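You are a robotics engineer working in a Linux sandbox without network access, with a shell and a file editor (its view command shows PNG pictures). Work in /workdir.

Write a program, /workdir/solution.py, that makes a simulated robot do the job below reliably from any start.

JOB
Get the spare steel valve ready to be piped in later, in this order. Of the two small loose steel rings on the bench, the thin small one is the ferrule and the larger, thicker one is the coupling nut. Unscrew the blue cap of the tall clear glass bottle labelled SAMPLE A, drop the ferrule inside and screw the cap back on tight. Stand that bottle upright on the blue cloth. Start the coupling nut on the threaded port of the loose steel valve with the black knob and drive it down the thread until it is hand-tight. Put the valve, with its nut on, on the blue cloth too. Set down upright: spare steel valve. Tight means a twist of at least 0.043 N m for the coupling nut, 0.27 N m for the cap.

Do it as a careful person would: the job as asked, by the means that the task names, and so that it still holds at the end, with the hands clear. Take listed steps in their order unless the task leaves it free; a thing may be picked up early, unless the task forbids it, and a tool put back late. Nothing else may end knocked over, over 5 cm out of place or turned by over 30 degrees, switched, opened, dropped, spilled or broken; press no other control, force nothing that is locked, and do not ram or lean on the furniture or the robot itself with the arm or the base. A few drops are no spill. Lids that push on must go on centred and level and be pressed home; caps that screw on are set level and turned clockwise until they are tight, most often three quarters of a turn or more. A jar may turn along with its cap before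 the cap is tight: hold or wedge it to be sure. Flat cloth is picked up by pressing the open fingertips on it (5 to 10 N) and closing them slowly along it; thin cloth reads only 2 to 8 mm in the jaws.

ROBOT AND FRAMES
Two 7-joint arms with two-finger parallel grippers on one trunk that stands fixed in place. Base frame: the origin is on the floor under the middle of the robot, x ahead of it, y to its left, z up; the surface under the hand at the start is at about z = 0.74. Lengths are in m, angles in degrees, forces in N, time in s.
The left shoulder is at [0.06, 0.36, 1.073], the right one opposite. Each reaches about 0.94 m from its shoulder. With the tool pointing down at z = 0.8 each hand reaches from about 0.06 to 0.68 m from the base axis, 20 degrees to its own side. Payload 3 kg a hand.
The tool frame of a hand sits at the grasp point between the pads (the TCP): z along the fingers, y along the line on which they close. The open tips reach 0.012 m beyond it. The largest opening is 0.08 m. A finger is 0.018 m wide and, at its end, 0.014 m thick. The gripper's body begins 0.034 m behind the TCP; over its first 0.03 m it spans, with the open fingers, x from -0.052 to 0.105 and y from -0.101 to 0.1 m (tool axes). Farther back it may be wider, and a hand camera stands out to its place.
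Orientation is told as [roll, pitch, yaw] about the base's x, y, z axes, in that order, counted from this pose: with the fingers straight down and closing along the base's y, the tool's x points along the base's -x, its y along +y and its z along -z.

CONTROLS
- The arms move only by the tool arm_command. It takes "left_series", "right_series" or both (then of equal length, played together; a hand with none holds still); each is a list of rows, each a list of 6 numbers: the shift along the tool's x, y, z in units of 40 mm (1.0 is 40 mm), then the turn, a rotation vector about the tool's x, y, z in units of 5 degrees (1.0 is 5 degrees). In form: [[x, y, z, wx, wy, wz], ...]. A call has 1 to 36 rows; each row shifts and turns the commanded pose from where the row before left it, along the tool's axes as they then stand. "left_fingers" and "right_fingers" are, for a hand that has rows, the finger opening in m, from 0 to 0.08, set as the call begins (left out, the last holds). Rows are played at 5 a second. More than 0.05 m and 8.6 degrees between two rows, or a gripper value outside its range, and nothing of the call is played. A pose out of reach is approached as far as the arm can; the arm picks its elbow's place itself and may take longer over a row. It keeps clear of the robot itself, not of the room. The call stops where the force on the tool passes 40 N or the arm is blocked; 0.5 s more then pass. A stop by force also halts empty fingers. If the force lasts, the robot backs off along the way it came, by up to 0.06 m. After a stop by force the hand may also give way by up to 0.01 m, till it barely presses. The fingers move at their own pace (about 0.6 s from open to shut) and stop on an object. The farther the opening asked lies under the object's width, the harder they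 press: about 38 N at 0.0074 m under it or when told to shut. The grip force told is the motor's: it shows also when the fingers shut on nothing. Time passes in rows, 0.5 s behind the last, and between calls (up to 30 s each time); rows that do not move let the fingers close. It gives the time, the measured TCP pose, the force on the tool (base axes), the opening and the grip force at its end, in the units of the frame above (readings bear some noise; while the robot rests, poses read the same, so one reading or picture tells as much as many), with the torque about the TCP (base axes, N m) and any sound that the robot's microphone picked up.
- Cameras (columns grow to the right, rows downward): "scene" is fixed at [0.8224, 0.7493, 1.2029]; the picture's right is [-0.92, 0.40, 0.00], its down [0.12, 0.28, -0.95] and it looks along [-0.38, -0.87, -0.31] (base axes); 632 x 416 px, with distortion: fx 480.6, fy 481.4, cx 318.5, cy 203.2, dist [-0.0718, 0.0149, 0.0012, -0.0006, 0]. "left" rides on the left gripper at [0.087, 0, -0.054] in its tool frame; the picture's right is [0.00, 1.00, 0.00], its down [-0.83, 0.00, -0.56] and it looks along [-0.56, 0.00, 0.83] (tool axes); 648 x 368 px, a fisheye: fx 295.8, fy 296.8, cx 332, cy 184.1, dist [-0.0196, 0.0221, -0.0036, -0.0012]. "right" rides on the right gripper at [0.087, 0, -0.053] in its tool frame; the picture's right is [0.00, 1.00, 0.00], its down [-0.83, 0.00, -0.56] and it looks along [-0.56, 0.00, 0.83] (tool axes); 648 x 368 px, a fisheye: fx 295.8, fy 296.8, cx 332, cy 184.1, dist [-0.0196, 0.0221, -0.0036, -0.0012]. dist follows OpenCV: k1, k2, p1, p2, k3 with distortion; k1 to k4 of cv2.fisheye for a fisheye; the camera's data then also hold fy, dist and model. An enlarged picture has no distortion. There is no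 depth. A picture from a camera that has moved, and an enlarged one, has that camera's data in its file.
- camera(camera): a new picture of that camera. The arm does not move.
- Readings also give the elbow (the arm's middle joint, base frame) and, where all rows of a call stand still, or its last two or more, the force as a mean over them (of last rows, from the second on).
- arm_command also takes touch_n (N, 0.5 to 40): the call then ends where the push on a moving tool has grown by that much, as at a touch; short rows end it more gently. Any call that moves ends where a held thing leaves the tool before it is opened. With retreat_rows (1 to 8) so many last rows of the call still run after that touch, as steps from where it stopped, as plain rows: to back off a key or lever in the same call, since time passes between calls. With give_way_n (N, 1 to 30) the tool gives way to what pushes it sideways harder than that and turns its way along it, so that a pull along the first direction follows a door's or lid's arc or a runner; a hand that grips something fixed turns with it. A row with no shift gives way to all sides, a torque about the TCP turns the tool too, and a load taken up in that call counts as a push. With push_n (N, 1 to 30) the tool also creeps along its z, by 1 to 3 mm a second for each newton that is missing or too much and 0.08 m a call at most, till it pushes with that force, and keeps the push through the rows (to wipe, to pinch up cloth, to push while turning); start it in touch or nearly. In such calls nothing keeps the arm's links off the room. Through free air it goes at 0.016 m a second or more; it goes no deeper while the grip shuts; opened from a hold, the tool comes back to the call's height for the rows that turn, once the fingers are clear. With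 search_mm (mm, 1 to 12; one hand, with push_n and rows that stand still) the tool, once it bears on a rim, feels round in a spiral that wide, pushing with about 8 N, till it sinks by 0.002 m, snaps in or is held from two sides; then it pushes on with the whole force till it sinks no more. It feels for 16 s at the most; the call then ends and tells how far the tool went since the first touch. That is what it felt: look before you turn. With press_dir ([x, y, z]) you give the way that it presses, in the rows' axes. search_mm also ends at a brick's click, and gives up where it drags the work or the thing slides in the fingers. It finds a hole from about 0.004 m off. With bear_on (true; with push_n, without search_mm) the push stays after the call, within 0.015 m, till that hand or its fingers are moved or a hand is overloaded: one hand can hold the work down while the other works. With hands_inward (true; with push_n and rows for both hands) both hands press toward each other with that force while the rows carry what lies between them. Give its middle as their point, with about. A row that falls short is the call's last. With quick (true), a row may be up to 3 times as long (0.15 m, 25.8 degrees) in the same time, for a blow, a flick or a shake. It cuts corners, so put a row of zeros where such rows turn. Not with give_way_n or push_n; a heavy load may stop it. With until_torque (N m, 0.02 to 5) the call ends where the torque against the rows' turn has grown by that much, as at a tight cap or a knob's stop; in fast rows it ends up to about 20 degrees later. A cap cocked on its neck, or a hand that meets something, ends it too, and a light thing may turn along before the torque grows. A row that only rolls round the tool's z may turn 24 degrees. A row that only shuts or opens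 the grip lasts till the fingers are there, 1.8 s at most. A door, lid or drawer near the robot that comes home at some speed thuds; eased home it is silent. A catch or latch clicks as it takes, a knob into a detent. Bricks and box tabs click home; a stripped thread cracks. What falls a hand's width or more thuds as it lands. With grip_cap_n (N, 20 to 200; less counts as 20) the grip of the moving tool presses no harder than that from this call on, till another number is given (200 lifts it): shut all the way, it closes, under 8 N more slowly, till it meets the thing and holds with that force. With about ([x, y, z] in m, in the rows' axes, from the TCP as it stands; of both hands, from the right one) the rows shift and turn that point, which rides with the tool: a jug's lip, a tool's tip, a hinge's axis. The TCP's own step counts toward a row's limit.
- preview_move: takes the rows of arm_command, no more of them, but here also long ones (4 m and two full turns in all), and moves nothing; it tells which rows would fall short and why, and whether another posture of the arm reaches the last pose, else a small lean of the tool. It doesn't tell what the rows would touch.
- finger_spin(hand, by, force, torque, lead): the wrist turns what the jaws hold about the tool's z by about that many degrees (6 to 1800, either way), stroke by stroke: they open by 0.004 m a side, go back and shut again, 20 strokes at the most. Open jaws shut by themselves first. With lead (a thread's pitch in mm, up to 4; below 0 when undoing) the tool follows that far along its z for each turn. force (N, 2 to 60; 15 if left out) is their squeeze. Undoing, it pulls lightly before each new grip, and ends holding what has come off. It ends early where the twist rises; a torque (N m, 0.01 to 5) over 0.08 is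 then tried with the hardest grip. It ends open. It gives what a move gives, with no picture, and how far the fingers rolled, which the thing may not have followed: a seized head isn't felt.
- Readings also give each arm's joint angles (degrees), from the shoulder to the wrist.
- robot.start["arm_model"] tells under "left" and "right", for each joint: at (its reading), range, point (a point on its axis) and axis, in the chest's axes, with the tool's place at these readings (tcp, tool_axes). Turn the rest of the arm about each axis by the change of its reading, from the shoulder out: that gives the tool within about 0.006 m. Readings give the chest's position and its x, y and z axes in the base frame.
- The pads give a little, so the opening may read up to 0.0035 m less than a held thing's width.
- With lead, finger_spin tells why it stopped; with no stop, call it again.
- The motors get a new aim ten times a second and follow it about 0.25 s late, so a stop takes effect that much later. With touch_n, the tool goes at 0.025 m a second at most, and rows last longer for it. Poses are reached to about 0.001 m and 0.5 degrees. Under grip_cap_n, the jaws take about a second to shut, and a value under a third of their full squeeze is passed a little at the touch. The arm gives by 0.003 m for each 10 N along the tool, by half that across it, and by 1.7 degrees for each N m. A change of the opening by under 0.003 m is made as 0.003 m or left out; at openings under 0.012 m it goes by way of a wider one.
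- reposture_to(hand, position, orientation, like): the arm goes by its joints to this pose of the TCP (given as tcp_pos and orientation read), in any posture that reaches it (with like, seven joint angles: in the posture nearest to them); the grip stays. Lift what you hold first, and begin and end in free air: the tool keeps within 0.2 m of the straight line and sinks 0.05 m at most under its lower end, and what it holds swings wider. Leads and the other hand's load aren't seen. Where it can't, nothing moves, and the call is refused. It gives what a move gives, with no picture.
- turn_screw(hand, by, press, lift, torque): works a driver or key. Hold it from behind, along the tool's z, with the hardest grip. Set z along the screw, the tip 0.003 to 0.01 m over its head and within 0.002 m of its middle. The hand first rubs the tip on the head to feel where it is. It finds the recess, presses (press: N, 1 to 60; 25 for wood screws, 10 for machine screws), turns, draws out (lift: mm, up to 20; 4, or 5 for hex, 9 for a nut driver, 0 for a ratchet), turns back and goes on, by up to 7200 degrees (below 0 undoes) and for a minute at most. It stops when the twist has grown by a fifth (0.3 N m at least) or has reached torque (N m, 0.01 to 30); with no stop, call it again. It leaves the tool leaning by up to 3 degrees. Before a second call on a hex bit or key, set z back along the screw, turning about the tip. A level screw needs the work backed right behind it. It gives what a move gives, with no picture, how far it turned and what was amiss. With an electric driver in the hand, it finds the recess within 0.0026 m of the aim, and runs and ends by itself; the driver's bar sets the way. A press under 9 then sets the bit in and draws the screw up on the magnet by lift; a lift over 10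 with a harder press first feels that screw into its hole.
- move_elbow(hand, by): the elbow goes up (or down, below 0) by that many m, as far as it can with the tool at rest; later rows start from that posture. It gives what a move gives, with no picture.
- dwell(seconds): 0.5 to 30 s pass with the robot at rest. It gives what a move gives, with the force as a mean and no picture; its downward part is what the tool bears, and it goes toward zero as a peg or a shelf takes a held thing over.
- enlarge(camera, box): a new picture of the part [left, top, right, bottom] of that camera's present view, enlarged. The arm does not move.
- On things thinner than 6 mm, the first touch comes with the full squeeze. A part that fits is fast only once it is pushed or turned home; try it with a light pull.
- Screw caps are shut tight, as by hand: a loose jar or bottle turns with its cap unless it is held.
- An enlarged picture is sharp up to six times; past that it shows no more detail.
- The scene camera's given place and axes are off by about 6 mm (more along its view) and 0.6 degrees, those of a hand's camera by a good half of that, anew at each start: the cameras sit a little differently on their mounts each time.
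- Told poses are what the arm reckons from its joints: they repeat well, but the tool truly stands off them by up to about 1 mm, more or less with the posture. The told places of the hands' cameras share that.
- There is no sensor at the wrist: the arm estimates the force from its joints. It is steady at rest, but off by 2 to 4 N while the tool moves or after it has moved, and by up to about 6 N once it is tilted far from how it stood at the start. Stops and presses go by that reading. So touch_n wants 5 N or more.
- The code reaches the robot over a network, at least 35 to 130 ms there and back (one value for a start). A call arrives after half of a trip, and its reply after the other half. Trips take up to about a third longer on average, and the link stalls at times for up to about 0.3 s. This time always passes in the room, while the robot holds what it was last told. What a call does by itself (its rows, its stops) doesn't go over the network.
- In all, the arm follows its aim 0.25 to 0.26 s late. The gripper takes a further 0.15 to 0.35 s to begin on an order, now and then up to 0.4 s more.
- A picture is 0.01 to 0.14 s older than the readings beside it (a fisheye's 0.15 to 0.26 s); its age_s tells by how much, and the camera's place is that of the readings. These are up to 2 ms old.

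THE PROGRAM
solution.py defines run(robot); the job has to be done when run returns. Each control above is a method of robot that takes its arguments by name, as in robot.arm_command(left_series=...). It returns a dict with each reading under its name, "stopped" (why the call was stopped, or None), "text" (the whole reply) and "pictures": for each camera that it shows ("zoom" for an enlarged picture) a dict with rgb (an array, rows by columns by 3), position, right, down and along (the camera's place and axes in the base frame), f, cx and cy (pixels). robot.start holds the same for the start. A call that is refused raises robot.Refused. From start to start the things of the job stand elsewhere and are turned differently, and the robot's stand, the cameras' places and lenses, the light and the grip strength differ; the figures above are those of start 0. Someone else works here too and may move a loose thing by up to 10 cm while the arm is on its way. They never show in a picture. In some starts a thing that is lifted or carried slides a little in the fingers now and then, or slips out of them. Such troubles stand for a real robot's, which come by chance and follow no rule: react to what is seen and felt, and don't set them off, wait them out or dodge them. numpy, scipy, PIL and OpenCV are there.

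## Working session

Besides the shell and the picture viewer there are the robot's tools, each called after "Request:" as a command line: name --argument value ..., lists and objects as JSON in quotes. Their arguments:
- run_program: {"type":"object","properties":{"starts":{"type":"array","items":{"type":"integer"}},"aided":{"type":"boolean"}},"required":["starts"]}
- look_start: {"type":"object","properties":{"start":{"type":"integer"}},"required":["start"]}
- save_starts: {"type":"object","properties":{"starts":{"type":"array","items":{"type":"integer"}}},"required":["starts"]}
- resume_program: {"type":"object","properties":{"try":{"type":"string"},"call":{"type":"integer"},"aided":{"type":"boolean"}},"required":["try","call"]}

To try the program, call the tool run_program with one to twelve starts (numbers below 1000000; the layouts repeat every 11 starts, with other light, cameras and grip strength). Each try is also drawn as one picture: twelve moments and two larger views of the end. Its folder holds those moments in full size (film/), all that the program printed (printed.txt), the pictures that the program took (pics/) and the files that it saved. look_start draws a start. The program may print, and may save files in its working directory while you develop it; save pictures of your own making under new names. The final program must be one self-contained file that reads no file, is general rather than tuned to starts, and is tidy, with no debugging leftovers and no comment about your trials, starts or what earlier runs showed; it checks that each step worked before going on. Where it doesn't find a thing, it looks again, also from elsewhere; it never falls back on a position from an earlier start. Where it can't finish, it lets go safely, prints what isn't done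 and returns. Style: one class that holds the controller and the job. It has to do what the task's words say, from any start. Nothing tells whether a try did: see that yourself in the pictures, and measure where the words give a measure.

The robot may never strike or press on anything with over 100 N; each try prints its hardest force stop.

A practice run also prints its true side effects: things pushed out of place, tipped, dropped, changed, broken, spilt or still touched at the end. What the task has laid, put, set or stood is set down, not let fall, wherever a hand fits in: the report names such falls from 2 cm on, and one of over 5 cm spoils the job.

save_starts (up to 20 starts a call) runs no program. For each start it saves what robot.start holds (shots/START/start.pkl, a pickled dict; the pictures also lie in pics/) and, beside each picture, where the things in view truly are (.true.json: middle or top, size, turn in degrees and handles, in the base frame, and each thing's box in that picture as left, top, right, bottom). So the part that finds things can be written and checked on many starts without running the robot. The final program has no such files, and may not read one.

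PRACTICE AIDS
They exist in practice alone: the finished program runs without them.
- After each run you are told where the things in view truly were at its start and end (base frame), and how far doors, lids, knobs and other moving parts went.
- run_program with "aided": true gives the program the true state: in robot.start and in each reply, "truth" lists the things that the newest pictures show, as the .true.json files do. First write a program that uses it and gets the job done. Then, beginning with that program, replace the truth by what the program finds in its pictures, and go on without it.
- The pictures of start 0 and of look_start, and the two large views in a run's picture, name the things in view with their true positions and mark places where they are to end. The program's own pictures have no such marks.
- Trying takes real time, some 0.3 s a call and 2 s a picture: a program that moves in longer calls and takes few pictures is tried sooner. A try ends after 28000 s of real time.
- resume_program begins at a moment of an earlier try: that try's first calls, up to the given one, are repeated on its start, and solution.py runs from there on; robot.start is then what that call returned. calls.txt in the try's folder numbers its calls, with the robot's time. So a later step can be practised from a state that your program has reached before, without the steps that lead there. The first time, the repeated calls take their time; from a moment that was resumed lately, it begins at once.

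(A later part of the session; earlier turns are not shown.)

```bash
cd /workdir && ls && wc -l main.py && cat b.sh && cat x1.py && cat dev.py
```

```text
b.sh
base.py
brief.py
cal.py
data.py
dev.py
e1.py
e2.py
e3.py
ed.py
ev.py
fl.py
fs.py
kin.py
kn.py
last.py
lay.py
lg.sh
m2.py
m3.py
m4.py
main.py
maps.py
old
pics
prep.py
runs
sh.py
short.py
shots
sm.sh
solution.py
st.py
start0
t5.py
t6.py
t7.py
t8.py
t9.py
top.py
tq.py
util.py
v
x1.py
x2.py
1241 main.py
#!/bin/bash
cd /workdir; cat main.py dev.py $1 > solution.py; python -c "import ast;ast.parse(open('solution.py').read())"


def run(robot):
    name = '034_start49' if robot.start['left_tcp_pos'][1] > -0.15 else '030_start6'
    d = resumed(robot, name, 'park_cap'); d.shunned = []
    for p in d.parts:
        p.sure = False
    d.side_hold = d.side_hold_at(d.bottle, d.bottle.spot, d.side_hold.heading); d.steadied = d.bottle; d.bottle.width = 0.0368
    d.ferrule.spot = np.array([*d.pose()[0][:2], BENCH])
    try:
        d.attempt(d.drop_ferrule, 3)
    except Exception:
        d.log(traceback.format_exc())
    pickle.dump(d.store, open('store.pkl', 'wb'))


# ======================= development only =======================
import pickle, time, traceback, sys


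class Dev(ValveJob):
    def __init__(s, robot):
        s.f = open('log.txt', 'w'); s.n = 0; s.T = {}; s.store = []; s.t0 = time.time(); s.npic = 0
        super().__init__(robot)

    def log(s, *a):
        print(f"[{s.state['time_s']:.0f} #{s.n}]", *a, file=s.f, flush=True)

    def call(s, control, **k):
        o = super().call(control, **k); s.n += 1
        if control in ('camera', 'enlarge'):
            s.npic += 1
            for t in o.get('truth') or []: s.T[t['name']] = t
        if control == 'reposture_to': s.log('REPOSTURE', k['hand'], s.state[k['hand'] + '_joint angles'])
        if control == 'arm_command':
            h = 'right' if 'right_series' in k else 'left'; L = s.state
            opt = {a.replace(h + '_', ''): (round(b, 3) if isinstance(b, float) else b) for a, b in k.items() if 'series' not in a}
            ex = [l for l in o['text'].split('\n') if not l.startswith(('left_', 'right_', 'chest', 'time_s', 'stopped')) and 'joints allow' not in l and l.strip()]
            s.log('  ', h[0].upper(), len(k[h + '_series']), opt or '', L[h + '_tcp_pos'], L[h + '_orientation'], 'F', L[h + '_wrist_force'], 'Tz', L[h + '_torque'][2], 'w', L[h + '_grip_width'], 'q', np.round(L[h + '_joint angles']).astype(int).tolist(), 'e%.2f' % s.elbow_drift(), 'STOP ' + o['stopped'][:110] if o['stopped'] else '', ' | '.join(ex)[:200])
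        return o

    def reaches(s, *p, hand='right'):
        r = super().reaches(*p, hand=hand); s.n += 1
        if not r: s.log('NOT REACHED', hand, np.round(p[-1][0], 3), s.robot.preview_move(**{hand + '_series': s.rows(hand, p, .1, 25)[:36]})['text'][-150:]); s.n += 1
        return r

    def edge_score(s, view, edges, spots, blur):
        r = super().edge_score(view, edges, spots, blur)
        if blur == 1.0: s.scores.append(round(float(r.max()), 2))
        return r

    def close_view(s, point, reach):
        v = super().close_view(point, reach); s.store.append((s.tag, np.array(point), v)); return v

    tag = ''
    scores = []
    NAMES = dict(bottle='lab bottle', cap='cap', ferrule='steel ferrule', nut='coupling nut', valve='spare angle valve')

    def sighting(s, part, guess):
        s.scores = []; s.tag = part.name + str(len(part.edges))
        r = super().sighting(part, guess); t = s.T.get(s.NAMES[part.name])
        s.log('SIGHT', part.name, 'pic', s.npic, s.scores, None if r is None else np.round(r[:2], 4), 'moved', None if r is None else np.round((r - guess)[:2] * 1e3, 1), 'true', t and (t['centre'], t.get('tilt')))
        s.tag = ''
        return r

    def candidates(s, part, *a):
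        t = time.time(); r = super().candidates(part, *a); s.log('CAND', part.name, np.round(r, 3).tolist(), round(time.time() - t, 1)); return r

    def valve_stance(s):
        r = super().valve_stance(); s.store[-1] = ('knob', *s.store[-1][1:]); k, v = s.T.get('spare valve knob'), s.T.get('spare angle valve')
        s.log('KNOB pic', s.npic, round(r[0]), r[1], v and v.get('tilt'), k and v and round(np.degrees(np.arctan2(k['centre'][1] - v['centre'][1], k['centre'][0] - v['centre'][0])))); return r

    def plan_grasp(s, part, spot, turn):
        g = super().plan_grasp(part, spot, turn)
        s.log('GRASP', part.name, g and (np.round(g.position, 3), 'turn', round(s.swing_and_yaw(g.position, g.axes)[1] - s.bearing(spot)), 'lean', g.lean, 'short', round(g.short, 4), 'crowd', round(float(s.crowding(s.hand_shape(g.position, g.axes, s.opening_for(part)))), 2))); return g

    def plan_workplace(s, part, *a):
        side, c = super().plan_workplace(part, *a)
        s.log('WORK', part.name, np.round(side.spot[:2], 3), 'L0', np.round((side.spot - s.cloth_middle())[:2] + [.417, .148], 3), 'heading', round(side.heading), 'crowd', round(float(c), 2)); return side, c

    def plan_place(s, *a, **k):
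        t = time.time(); r = super().plan_place(*a, **k); s.log('PLACE', s.held.name, np.round(r[0][:2], 3), round(r[1]), round(time.time() - t, 1)); return r

    def in_hand(s, when):
        p, R = s.pose(); part = s.held; s.tag = 'hand_' + part.name; s.T.pop(s.NAMES[part.name], None); s.close_view(p, .04); s.tag = ''; t = s.T.get(s.NAMES[part.name])
        s.log('INHAND', when, part.name, 'pic', s.npic, t and (np.round((np.array(t['centre']) - p) @ R * 1e3, 1), 'tilt', t.get('tilt')), s.state['right_grip_width'])

    def take(s, *a):
        super().take(*a); s.in_hand('pick')

    def carry(s, *a):
        super().carry(*a); s.in_hand('carry')

    def rest(s, hand):
        if sys._getframe(1).f_code.co_name == 'straighten': s.log('STRAIGHT', round(s.elbow_drift(), 3), s.state['right_joint angles'])
        super().rest(hand)

    floor = None

    def bottle_floor(s):
        s.tag = 'floor'; r = super().bottle_floor()
        if s.empty_floor is not None: s.log('FLOOR', (r > 1.25 * s.empty_floor + 10).sum())
        return r

    def screw_down(s, part, *a):
        r = super().screw_down(part, *a); s.log('TURNED', part.name, round(r)); return r

    def calibrate(s, views):
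        s.views = views; super().calibrate(views); s.log('CAL', len(views), np.round(s.mount_error[:3] * 1e3, 1), np.degrees(s.mount_error[3:]).round(2))

    def attempt(s, step, *a, **k):
        def wrapped():
            s.log('STEP', step.__name__, round(time.time() - s.t0))
            try:
                return step()
            except Exception as e:
                s.log('TROUBLE', step.__name__, repr(e)[:200]); print('trouble', s.n, step.__name__, str(e)[:110]); raise
        r = super().attempt(wrapped, *a, **k)
        s.dump(step.__name__)
        return r

    def dump(s, name):
        keep = {k: v for k, v in s.__dict__.items() if k not in ('robot', 'troubles', 'f', 'state', 'store', 'room', 'views')}
        pickle.dump(keep, open(f'after_{name}.pkl', 'wb')); s.log('DUMP', name)
        if name == 'survey': pickle.dump(s.views, open('views.pkl', 'wb'))


def run(robot):
    d = Dev(robot)
    try:
        d.run()
    except Exception:
        d.log(traceback.format_exc()); print(traceback.format_exc()[-600:])
    pickle.dump(d.store, open('store.pkl', 'wb')); d.log('END', round(time.time() - d.t0))


def resumed(robot, run_name, after):
    d = Dev.__new__(Dev)
    d.__dict__.update(pickle.load(open(f'/workdir/runs/{run_name}/after_{after}.pkl', 'rb')))
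    d.robot = robot; d.troubles = (RuntimeError, robot.Refused); d.state = dict(robot.start); d.f = open('log.txt', 'w'); d.store = []; d.t0 = time.time(); d.npic = 0; d.room = None
    return d
```

```bash
cd /workdir && sed -n 1,420p main.py
```

```text
"""Seals the ferrule in the sample bottle, fits the coupling nut to the valve, and stands both on the cloth.

The right hand looks, carries and turns; the left hand steadies the bottle or the valve from the side.
Parts are recognised by their round edges, in pictures warped to a plan view at the height of each edge.
Lengths are in m, angles in degrees.
"""
import contextlib
import itertools
from types import SimpleNamespace

import cv2
import numpy as np
from scipy import ndimage
from scipy.optimize import least_squares
from scipy.spatial.transform import Rotation

BENCH = 0.74
UP = np.array([0.0, 0.0, 1.0])
FINGERS_DOWN = np.diag([-1.0, 1.0, -1.0])
SHOULDERS = {"left": np.array([0.06, 0.36, 1.073]), "right": np.array([0.06, -0.36, 1.073])}
# Where each arm rests: the TCP, its yaw, and joint angles that leave room both ways.
REST = {"left": (np.array([0.35, 0.45, 1.15]), 0, [-5, -50, -8, 148, -6, 80, -10]),
        "right": (np.array([0.45, -0.36, 1.1]), 90, [0, -28, 0, 143, 0, 66, -90])}
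TRAVEL_HEIGHT = 0.99
HOVER = 0.07
WIDE_OPEN = 0.08
PAD_REACH = 0.007  # how far past the TCP the pads of a leaning hand still pinch a ring safely

# The bench map: a grid in x and y, and the heights at which free room is worked out.
CELL = 0.004
MAP_X = np.arange(0.18, 1.08, CELL)
MAP_Y = np.arange(-0.76, 0.48, CELL)
MAP_SPOTS = np.stack(np.meshgrid(MAP_X, MAP_Y, [BENCH], indexing="ij"), -1)[:, :, 0]
LAYER = 0.008
LAYERS = BENCH + LAYER * np.arange(42)
WHOLE_BENCH = (np.array([0.62, -0.18]), 0.44)

# Poses of the right hand from which the whole bench is seen: x, y, z, yaw, lean.
SURVEY = [(0.44, -0.46, 1.05, 0, 28), (0.44, -0.20, 1.05, 10, 28), (0.42, 0.06, 1.07, 30, 28),
          (0.50, -0.10, 1.04, 90, 20), (0.50, -0.36, 1.04, 90, 20), (0.60, -0.45, 1.10, 170, 30),
          (0.60, -0.20, 1.10, 180, 30), (0.60, 0.05, 1.10, 200, 30), (0.74, -0.10, 1.06, 195, 34),
          (0.76, -0.34, 1.06, 180, 34)]

# The gripper behind its fingers, as boxes in the tool frame: two opposite corners each.
HAND_BOXES = [((-0.03, -0.11, -0.113), (0.03, 0.11, -0.037)), ((0.03, -0.015, -0.09), (0.113, 0.015, -0.042)),
              ((-0.053, -0.03, -0.087), (-0.03, 0.03, -0.048)), ((-0.04, -0.06, -0.29), (0.04, 0.045, -0.13))]

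# Round edges that show from above: radius and height over the bench. A third one shows only from afar.
CAPPED_EDGES = [(0.0234, 0.141)]
MOUTH_EDGES = [(0.0153, 0.136), (0.0184, 0.136)]
CAP_EDGES = [(0.0234, 0.025)]
FERRULE_EDGES = [(0.0078, 0.0075), (0.0122, 0.003)]
NUT_EDGES = [(0.0084, 0.015), (0.0164, 0.015)]
PORT_EDGES = [(0.008, 0.1), (0.0132, 0.1), (0.0235, 0.053)]
FITTED_EDGES = [(0.0084, 0.102), (0.0164, 0.102), (0.0235, 0.053)]


class ValveJob:
    """The controller of both arms, and the job. A step that goes wrong raises RuntimeError and is tried anew."""

    def __init__(self, robot):
        self.robot = robot
        self.state = dict(robot.start)
        self.troubles = (RuntimeError, robot.Refused)
        # match: the least edge score that counts as seen; grip: the TCP's height over the part's foot;
        # width: what the jaws read on it; sink: how far it slips over its thread before it is turned;
        # run: the angle that its thread is long; sweep: the angle of one stroke; torque: the twist that is tight.
        self.bottle = SimpleNamespace(name="bottle", edges=CAPPED_EDGES, match=0.42, radius=0.036, height=0.142,
                                      grip=0.134, width=0.047)
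        self.cap = SimpleNamespace(name="cap", edges=CAP_EDGES, match=0.42, radius=0.024, height=0.026, grip=0.018,
                                   width=0.047, sink=0.016, pitch=0.004, run=405, sweep=110, torque=0.45)
        self.ferrule = SimpleNamespace(name="ferrule", edges=FERRULE_EDGES, match=0.33, radius=0.013, height=0.008,
                                       grip=0.0135, width=0.024)
        self.nut = SimpleNamespace(name="nut", edges=NUT_EDGES, match=0.38, radius=0.017, height=0.015, grip=0.015,
                                   width=0.032, sink=0.009, pitch=0.003, run=520, sweep=70, torque=0.3)
        self.valve = SimpleNamespace(name="valve", edges=PORT_EDGES, match=0.33, radius=0.066, height=0.1,
                                     grip=0.098, width=0.026)
        self.parts = [self.bottle, self.cap, self.ferrule, self.nut, self.valve]
        for part in self.parts:
            part.spot, part.sure = None, False  # where its foot is thought to be, and whether that is proven
        self.held = None        # the part in the right hand
        self.grasp = None       # the pose in which it was taken
        self.steadied = None    # the part in the left hand
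        self.side_hold = None   # how the left hand got there
        self.shunned = []       # workplaces at which the left hand got no hold
        self.mount_error = np.zeros(6)
        self.lens = self.view_from(robot.start["pictures"]["right"])
        self.unblocked = self.past_the_hand(self.lens)
        self.hand_points = np.vstack([self.box_points(*corners) for corners in HAND_BOXES])
        self.sheet_drawn = 0.0  # how far the sheet under a ring has been slid
        self.empty_floor = None
        self.front_edge = None  # the x from which on the bench surely bears a part: that of the cloth's near edge
        self.relief = self.bare = self.cloth = self.room = None

    # ------------------------------------------------------------------ geometry

    @staticmethod
    def toward(heading):
        return np.array([np.cos(np.radians(heading)), np.sin(np.radians(heading)), 0.0])

    @staticmethod
    def wrapped(angle, middle=0.0):
        return (angle - middle + 180) % 360 - 180 + middle

    @staticmethod
    def apart(first, second):
        """Distance in plan."""
        return np.linalg.norm((first - second)[..., :2], axis=-1)

    @staticmethod
    def bearing(position, hand="right"):
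        """The heading of a position as seen from a shoulder."""
        offset = position - SHOULDERS[hand]
        return np.degrees(np.arctan2(offset[1], offset[0]))

    @staticmethod
    def orient(yaw, lean=0.0):
        """Tool axes for a yaw, with the fingers swung about their closing line toward the camera's side."""
        return Rotation.from_euler("yz", [lean, yaw], degrees=True).as_matrix() @ FINGERS_DOWN

    def swing_and_yaw(self, position, axes, hand="right"):
        """Splits tool axes into a swing off the vertical and a yaw, counted within the wrist's range."""
        hinge = np.cross(-UP, axes[:, 2])
        size = np.linalg.norm(hinge)
        swing = hinge / max(size, 1e-9) * np.arctan2(size, -axes[2, 2])
        upright = Rotation.from_rotvec(-swing).as_matrix() @ axes @ FINGERS_DOWN
        middle = self.bearing(position) + 45 if hand == "right" else 0.0
        return swing, self.wrapped(np.degrees(np.arctan2(upright[1, 0], upright[0, 0])), middle)

    @staticmethod
    def wrist(position, axes, hand="right"):
        """The middle of the wrist's pitch joint, and the way from the tool's axis to it."""
        flange = position - 0.207 * axes[:, 2]
        inward = SHOULDERS[hand] - flange
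        inward -= inward @ axes[:, 2] * axes[:, 2]
        inward /= np.linalg.norm(inward)
        return flange + 0.088 * inward, inward

    def stretch(self, position, axes, hand="right"):
        """Distance from the shoulder to the wrist; the arm spans from 0.225 to 0.719."""
        return np.linalg.norm(self.wrist(position, axes, hand)[0] - SHOULDERS[hand])

    def strain(self, position, axes):
        """A cost that grows as the right arm comes near to folding up or stretching out."""
        stretch = self.stretch(position, axes)
        return max(0.0, (0.26 - stretch) / 0.025, (stretch - 0.712) / 0.012) ** 2

    @staticmethod
    def box_points(low, high):
        ticks = [np.linspace(a, b, int(abs(b - a) / 0.025) + 2) for a, b in zip(low, high)]
        return np.array(list(itertools.product(*ticks)))

    def hand_shape(self, position, axes, opening, hand="right"):
        """Points that outline the fingers, the gripper and the wrist in a pose."""
        fingers = [(x, side * (opening / 2 + thickness), z) for x in (-0.009, 0.009) for side in (-1, 1)
                   for thickness, z in ((0.014, 0.012), (0.02, -0.01), (0.028, -0.03))]
        middle, inward = self.wrist(position, axes, hand)
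        across = np.cross(axes[:, 2], inward) * (1 if hand == "right" else -1)
        housing = self.box_points((-0.045, -0.056, -0.045), (0.045, 0.13, 0.045))
        return np.vstack([position + np.vstack([fingers, self.hand_points]) @ axes.T,
                          middle + housing @ np.array([inward, across, axes[:, 2]])])

    def part_shape(self, part, foot):
        return foot + part.radius * np.array([self.toward(angle) for angle in range(0, 360, 20)])

    @staticmethod
    def opening_for(part):
        return min(WIDE_OPEN, part.width + 0.028)

    @staticmethod
    def least_lift(part):
        """A low carrying height, at which the fingertips would still pass over the part if it fell."""
        return part.height - part.grip + 0.019

    # ------------------------------------------------------------------ arms

    def call(self, control, **arguments):
        reply = getattr(self.robot, control)(**arguments)
        self.state.update(reply)
        return reply

    def pose(self, hand="right"):
        turn = Rotation.from_euler("xyz", self.state[hand + "_orientation"], degrees=True)
        return np.array(self.state[hand + "_tcp_pos"], float), turn.as_matrix() @ FINGERS_DOWN

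    def yaw(self):
        return self.swing_and_yaw(*self.pose())[1]

    def rows(self, hand, poses, step, turn):
        """The rows that lead from where the hand stands through these poses."""
        position, axes = self.pose(hand)
        rows = []
        for goal, goal_axes in poses:
            start = position
            swing, yaw = self.swing_and_yaw(position, axes, hand)
            goal_swing, goal_yaw = self.swing_and_yaw(goal, goal_axes, hand)
            angle = abs(goal_yaw - yaw) + np.degrees(np.linalg.norm(goal_swing - swing))
            count = max(1, int(np.ceil(max(np.linalg.norm(goal - start) / step, angle / turn))))
            for share in np.arange(1, count + 1) / count:
                next_position = start + share * (goal - start)
                next_axes = (Rotation.from_rotvec(swing + share * (goal_swing - swing)).as_matrix()
                             @ self.orient(yaw + share * (goal_yaw - yaw)))
                spin = Rotation.from_matrix(axes.T @ next_axes).as_rotvec(degrees=True)
                rows.append([*(axes.T @ (next_position - position) / 0.04).tolist(), *(spin / 5).tolist()])
                position, axes = next_position, next_axes
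        return rows

    def play(self, hand, rows, opening=None, **options):
        """Plays rows; gives the reason if they were stopped."""
        if opening is not None:
            options[hand + "_fingers"] = opening
        for first in range(0, len(rows), 36):
            stopped = self.call("arm_command", **{hand + "_series": rows[first:first + 36]}, **options)["stopped"]
            if stopped:
                return stopped
        return None

    def move(self, *poses, hand="right", step=0.04, **options):
        return self.play(hand, self.rows(hand, poses, step, 7.5), **options)

    def go(self, *poses, hand="right", within=0.004, **options):
        """A move that has to arrive; it is corrected while it ends farther off than within."""
        for way in (poses, poses[-1:], poses[-1:]):
            stopped = self.move(*way, hand=hand, **options)
            if stopped:
                raise RuntimeError(f"the {hand} hand was held up ({stopped})")
            miss = np.linalg.norm(self.pose(hand)[0] - poses[-1][0])
            if miss < within:
                return
        if miss > 0.004:
            raise RuntimeError(f"the {hand} hand fell short")

    def reaches(self, *poses, hand="right"):
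        rows = self.rows(hand, poses, 0.1, 25)
        return "fall short" not in self.robot.preview_move(**{hand + "_series": rows[:36]})["text"]

    def grip(self, opening, hand="right", **options):
        self.play(hand, [[0.0] * 6] * 3, opening, **options)
        return self.state[hand + "_grip_width"]

    def holds(self, part):
        return abs(self.state["right_grip_width"] - part.width) < 0.005

    def touch_down(self, lowest):
        """Lowers the right hand gently toward a pose; gives the height at which it bears on something, or None."""
        return self.pose()[0][2] if self.move(lowest, step=0.002, touch_n=5) else None

    def twist(self, angle, rise=0.0, pace=6.0, **options):
        """Turns the right hand clockwise; gives the reason of a stop and how far it got."""
        count = int(np.ceil(abs(angle) / pace))
        before = self.yaw()
        stopped = self.play("right", [[0.0, 0.0, -rise / count / 0.04, 0.0, 0.0, angle / count / 5]] * count,
                            **options)
        return stopped, before - self.yaw()

    def aloft(self, position):
        """The place above a position from which the right hand travels freely."""
        radius = np.clip(self.apart(position, SHOULDERS["right"]), 0.38, 0.76 if position[2] > 1.0 else 0.72)
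        above = SHOULDERS["right"] + radius * self.toward(self.bearing(position))
        above[2] = max(position[2], TRAVEL_HEIGHT)
        return above

    def way_to(self, position, axes):
        here, present = self.pose()
        return [(self.aloft(here), present), (self.aloft(position), axes), (position, axes)]

    def rest(self, hand):
        """Takes a hand to its place of rest, and unwinds the arm there if its joints have drifted."""
        position, yaw, joints = REST[hand]
        way = self.way_to(position, self.orient(yaw)) if hand == "right" else [(position, self.orient(yaw))]
        stopped = self.move(*way, hand=hand)
        if stopped:
            raise RuntimeError(f"the {hand} hand was held up ({stopped})")
        if np.abs(np.subtract(self.state[hand + "_joint angles"], joints)).max() > 30:
            with contextlib.suppress(self.robot.Refused):
                self.call("reposture_to", hand=hand, position=position.tolist(), orientation=[0, 0, yaw], like=joints)

    def elbow_drift(self):
        """How far the right elbow has swung out of the upright plane through shoulder and wrist."""
        aside = self.toward(self.bearing(self.wrist(*self.pose())[0]) + 90)
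        return abs((np.array(self.state["right_elbow"]) - SHOULDERS["right"]) @ aside)

    def straighten(self):
        """Takes the right arm by way of its rest if it has wound itself up or is hemmed in by the left one."""
        position, axes = self.pose()
        upper_roll, lower_roll = np.abs(self.state["right_joint angles"])[[2, 4]]
        if (self.elbow_drift() > 0.1 or max(upper_roll, lower_roll) > 95
                or (self.steadied and not self.reaches((self.aloft(position), axes)))):
            self.rest("right")

    # ------------------------------------------------------------------ pictures

    def view_from(self, picture):
        """A picture of the right hand's camera, with the camera's told place in the tool frame."""
        position, axes = self.pose()
        return SimpleNamespace(
            rgb=picture["rgb"], position=position, axes=axes, mount=(picture["position"] - position) @ axes,
            aim=axes.T @ np.array([picture["right"], picture["down"], picture["along"]], float).T,
            focus=np.array([picture["f"], picture.get("fy", picture["f"])]),
            centre=np.array([picture["cx"], picture["cy"]]),
            fisheye=picture["dist"] if picture.get("model") == "fisheye" else None)

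    def camera_pose(self, view, error=None):
        error = self.mount_error if error is None else error
        return (view.position + view.axes @ (view.mount + error[:3]),
                view.axes @ Rotation.from_rotvec(error[3:]).as_matrix() @ view.aim)

    @staticmethod
    def bulge(view, angle):
        return np.polyval([*view.fisheye[::-1], 1.0], angle ** 2)

    def pixels(self, view, points):
        place, axes = self.camera_pose(view)
        seen = ((points - place) @ axes).astype(np.float32)
        if view.fisheye is None:
            scale = 1 / np.maximum(seen[..., 2], 1e-6)
        else:
            off_axis = np.hypot(seen[..., 0], seen[..., 1]) + 1e-9
            angle = np.minimum(np.arctan2(off_axis, seen[..., 2]), 1.5)
            scale = angle * self.bulge(view, angle) / off_axis
        return (seen[..., :2] * scale[..., None] * view.focus + view.centre).astype(np.float32)

    def rays(self, view, pixels):
        """Directions of a fisheye picture's pixels, in the camera's axes."""
        flat = (pixels - view.centre) / view.focus
        angle = radius = np.linalg.norm(flat, axis=-1, keepdims=True) + 1e-9
        for _ in range(10):
            angle = radius / self.bulge(view, angle)
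        return np.concatenate([flat / radius * np.sin(angle), np.cos(angle)], -1)

    def past_the_hand(self, view):
        """The pixels of a wide picture that the open gripper leaves free."""
        pixels = np.dstack(np.mgrid[:view.rgb.shape[0], :view.rgb.shape[1]][::-1])
        rays = self.rays(view, pixels) @ view.aim.T
        hit = view.mount + rays * (0.02 - view.mount[0]) / np.minimum(rays[..., :1], -1e-6)
        fingers = (hit[..., 2] < 0.012) & (abs(hit[..., 1]) > 0.026) & (abs(hit[..., 1]) < 0.075)
        rim = np.linalg.norm(pixels - view.centre, axis=-1) > 305
        return (~(fingers | (hit[..., 2] < -0.018) | rim)).astype(np.uint8)

    def wide_view(self):
        self.call("dwell", seconds=0.5)
        return self.view_from(self.call("camera", camera="right")["pictures"]["right"])

    def close_view(self, point, reach):
        """An enlarged picture of what lies within reach of a point."""
        self.call("dwell", seconds=0.5)
        self.lens.position, self.lens.axes = self.pose()
        size = np.array(self.lens.rgb.shape[1::-1])
        distance = np.linalg.norm(point - self.camera_pose(self.lens)[0])
        half = int(min(self.lens.focus[0] * reach / distance, size[1] / 2 - 1))
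        middle = np.clip(self.pixels(self.lens, point), half, size - half).astype(int)
        box = [*(middle - half).tolist(), *(middle + half).tolist()]
        return self.view_from(self.call("enlarge", camera="right", box=box)["pictures"]["zoom"])

    def plan_view(self, view, spots, height, image=None):
        """Warps a picture onto a grid of spots, at a height over the bench."""
        image = view.rgb if image is None else image
        return cv2.remap(image, self.pixels(view, spots + height * UP), None, cv2.INTER_LINEAR)

    @staticmethod
    def patch(middle, reach, cell):
        ticks = np.arange(-reach, reach + cell / 2, cell)
        return np.stack(np.meshgrid(middle[0] + ticks, middle[1] + ticks, [BENCH], indexing="ij"), -1)[:, :, 0]

    def calibrate(self, views):
        """Finds how the camera sits on its mount, so that the rays of matching features meet."""
        sift = cv2.SIFT_create(2000, contrastThreshold=0.015)
        features = []
        for view in views:
            points, codes = sift.detectAndCompute(cv2.cvtColor(view.rgb, cv2.COLOR_RGB2GRAY), self.unblocked)
            features.append((self.rays(view, np.array([point.pt for point in points]) - 0.25), codes))
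        pairs = []
        for i, j in itertools.combinations(range(len(views)), 2):
            for best, second in cv2.BFMatcher().knnMatch(features[i][1], features[j][1], 2):
                if best.distance < 0.8 * second.distance:
                    pairs.append((i, j, features[i][0][best.queryIdx], features[j][0][best.trainIdx]))
        first, second, first_rays, second_rays = map(np.array, zip(*pairs))

        def meeting(error):
            places, axes = map(np.array, zip(*[self.camera_pose(view, error) for view in views]))
            a = np.einsum("nij,nj->ni", axes[first], first_rays)
            b = np.einsum("nij,nj->ni", axes[second], second_rays)
            base, normal = places[second] - places[first], np.cross(a, b)
            spread = np.linalg.norm(normal, axis=1) + 1e-9
            normal /= spread[:, None]
            ranges = np.array([np.sum(np.cross(base, ray) * normal, 1) / spread for ray in (b, a)])
            height = places[first, 2] + a[:, 2] * ranges[0]
            plausible = (ranges.min(0) > 0.15) & (ranges.min(0) < 0.9) & (spread > 0.1) & (abs(height - 0.85) < 0.15)
            return np.sum(base * normal, 1) / (np.hypot(*ranges) + 1e-9), plausible

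        error = np.zeros(6)
        for gate, scale in ((0.03, 0.005), (0.008, 0.002), (0.005, 0.0015)):
            miss, used = meeting(error)
            used &= abs(miss) < gate
            if used.sum() < 100:
                raise RuntimeError("the pictures show too little to set up the camera")
            error = least_squares(lambda e: np.r_[meeting(e)[0][used], 0.3 * e[:3], 0.15 * e[3:]], error,
                                  loss="cauchy", f_scale=scale, x_scale=0.01).x
        self.mount_error = error

    # ------------------------------------------------------------------ finding parts

    def others(self, *ignored):
        """The parts that stand on the bench at known spots, but for these."""
        return [part for part in self.parts if part.spot is not None and not any(part is one for one in ignored)]

    def edge_score(self, view, edges, spots, blur):
        """For each spot, how evenly all of these round edges show about it."""
        cell = spots[1, 0, 0] - spots[0, 0, 0]
        fields, scores = {}, []
        for radius, height in edges:
            if height not in fields:
                shade = np.log(self.plan_view(view, spots, height).astype(np.float32) + 15)
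                shade = cv2.GaussianBlur(shade, (0, 0), blur)
                gx, gy = cv2.Sobel(shade, -1, 1, 0) / 8, cv2.Sobel(shade, -1, 0, 1) / 8
                power = (gx * gx + gy * gy).sum(2) + 0.0022
                fields[height] = (gx * gx - gy * gy).sum(2) / power, (2 * gx * gy).sum(2) / power
            size = int(radius / cell) + 4
            y, x = np.mgrid[-size:size + 1, -size:size + 1]
            angle = np.arctan2(y, x)
```

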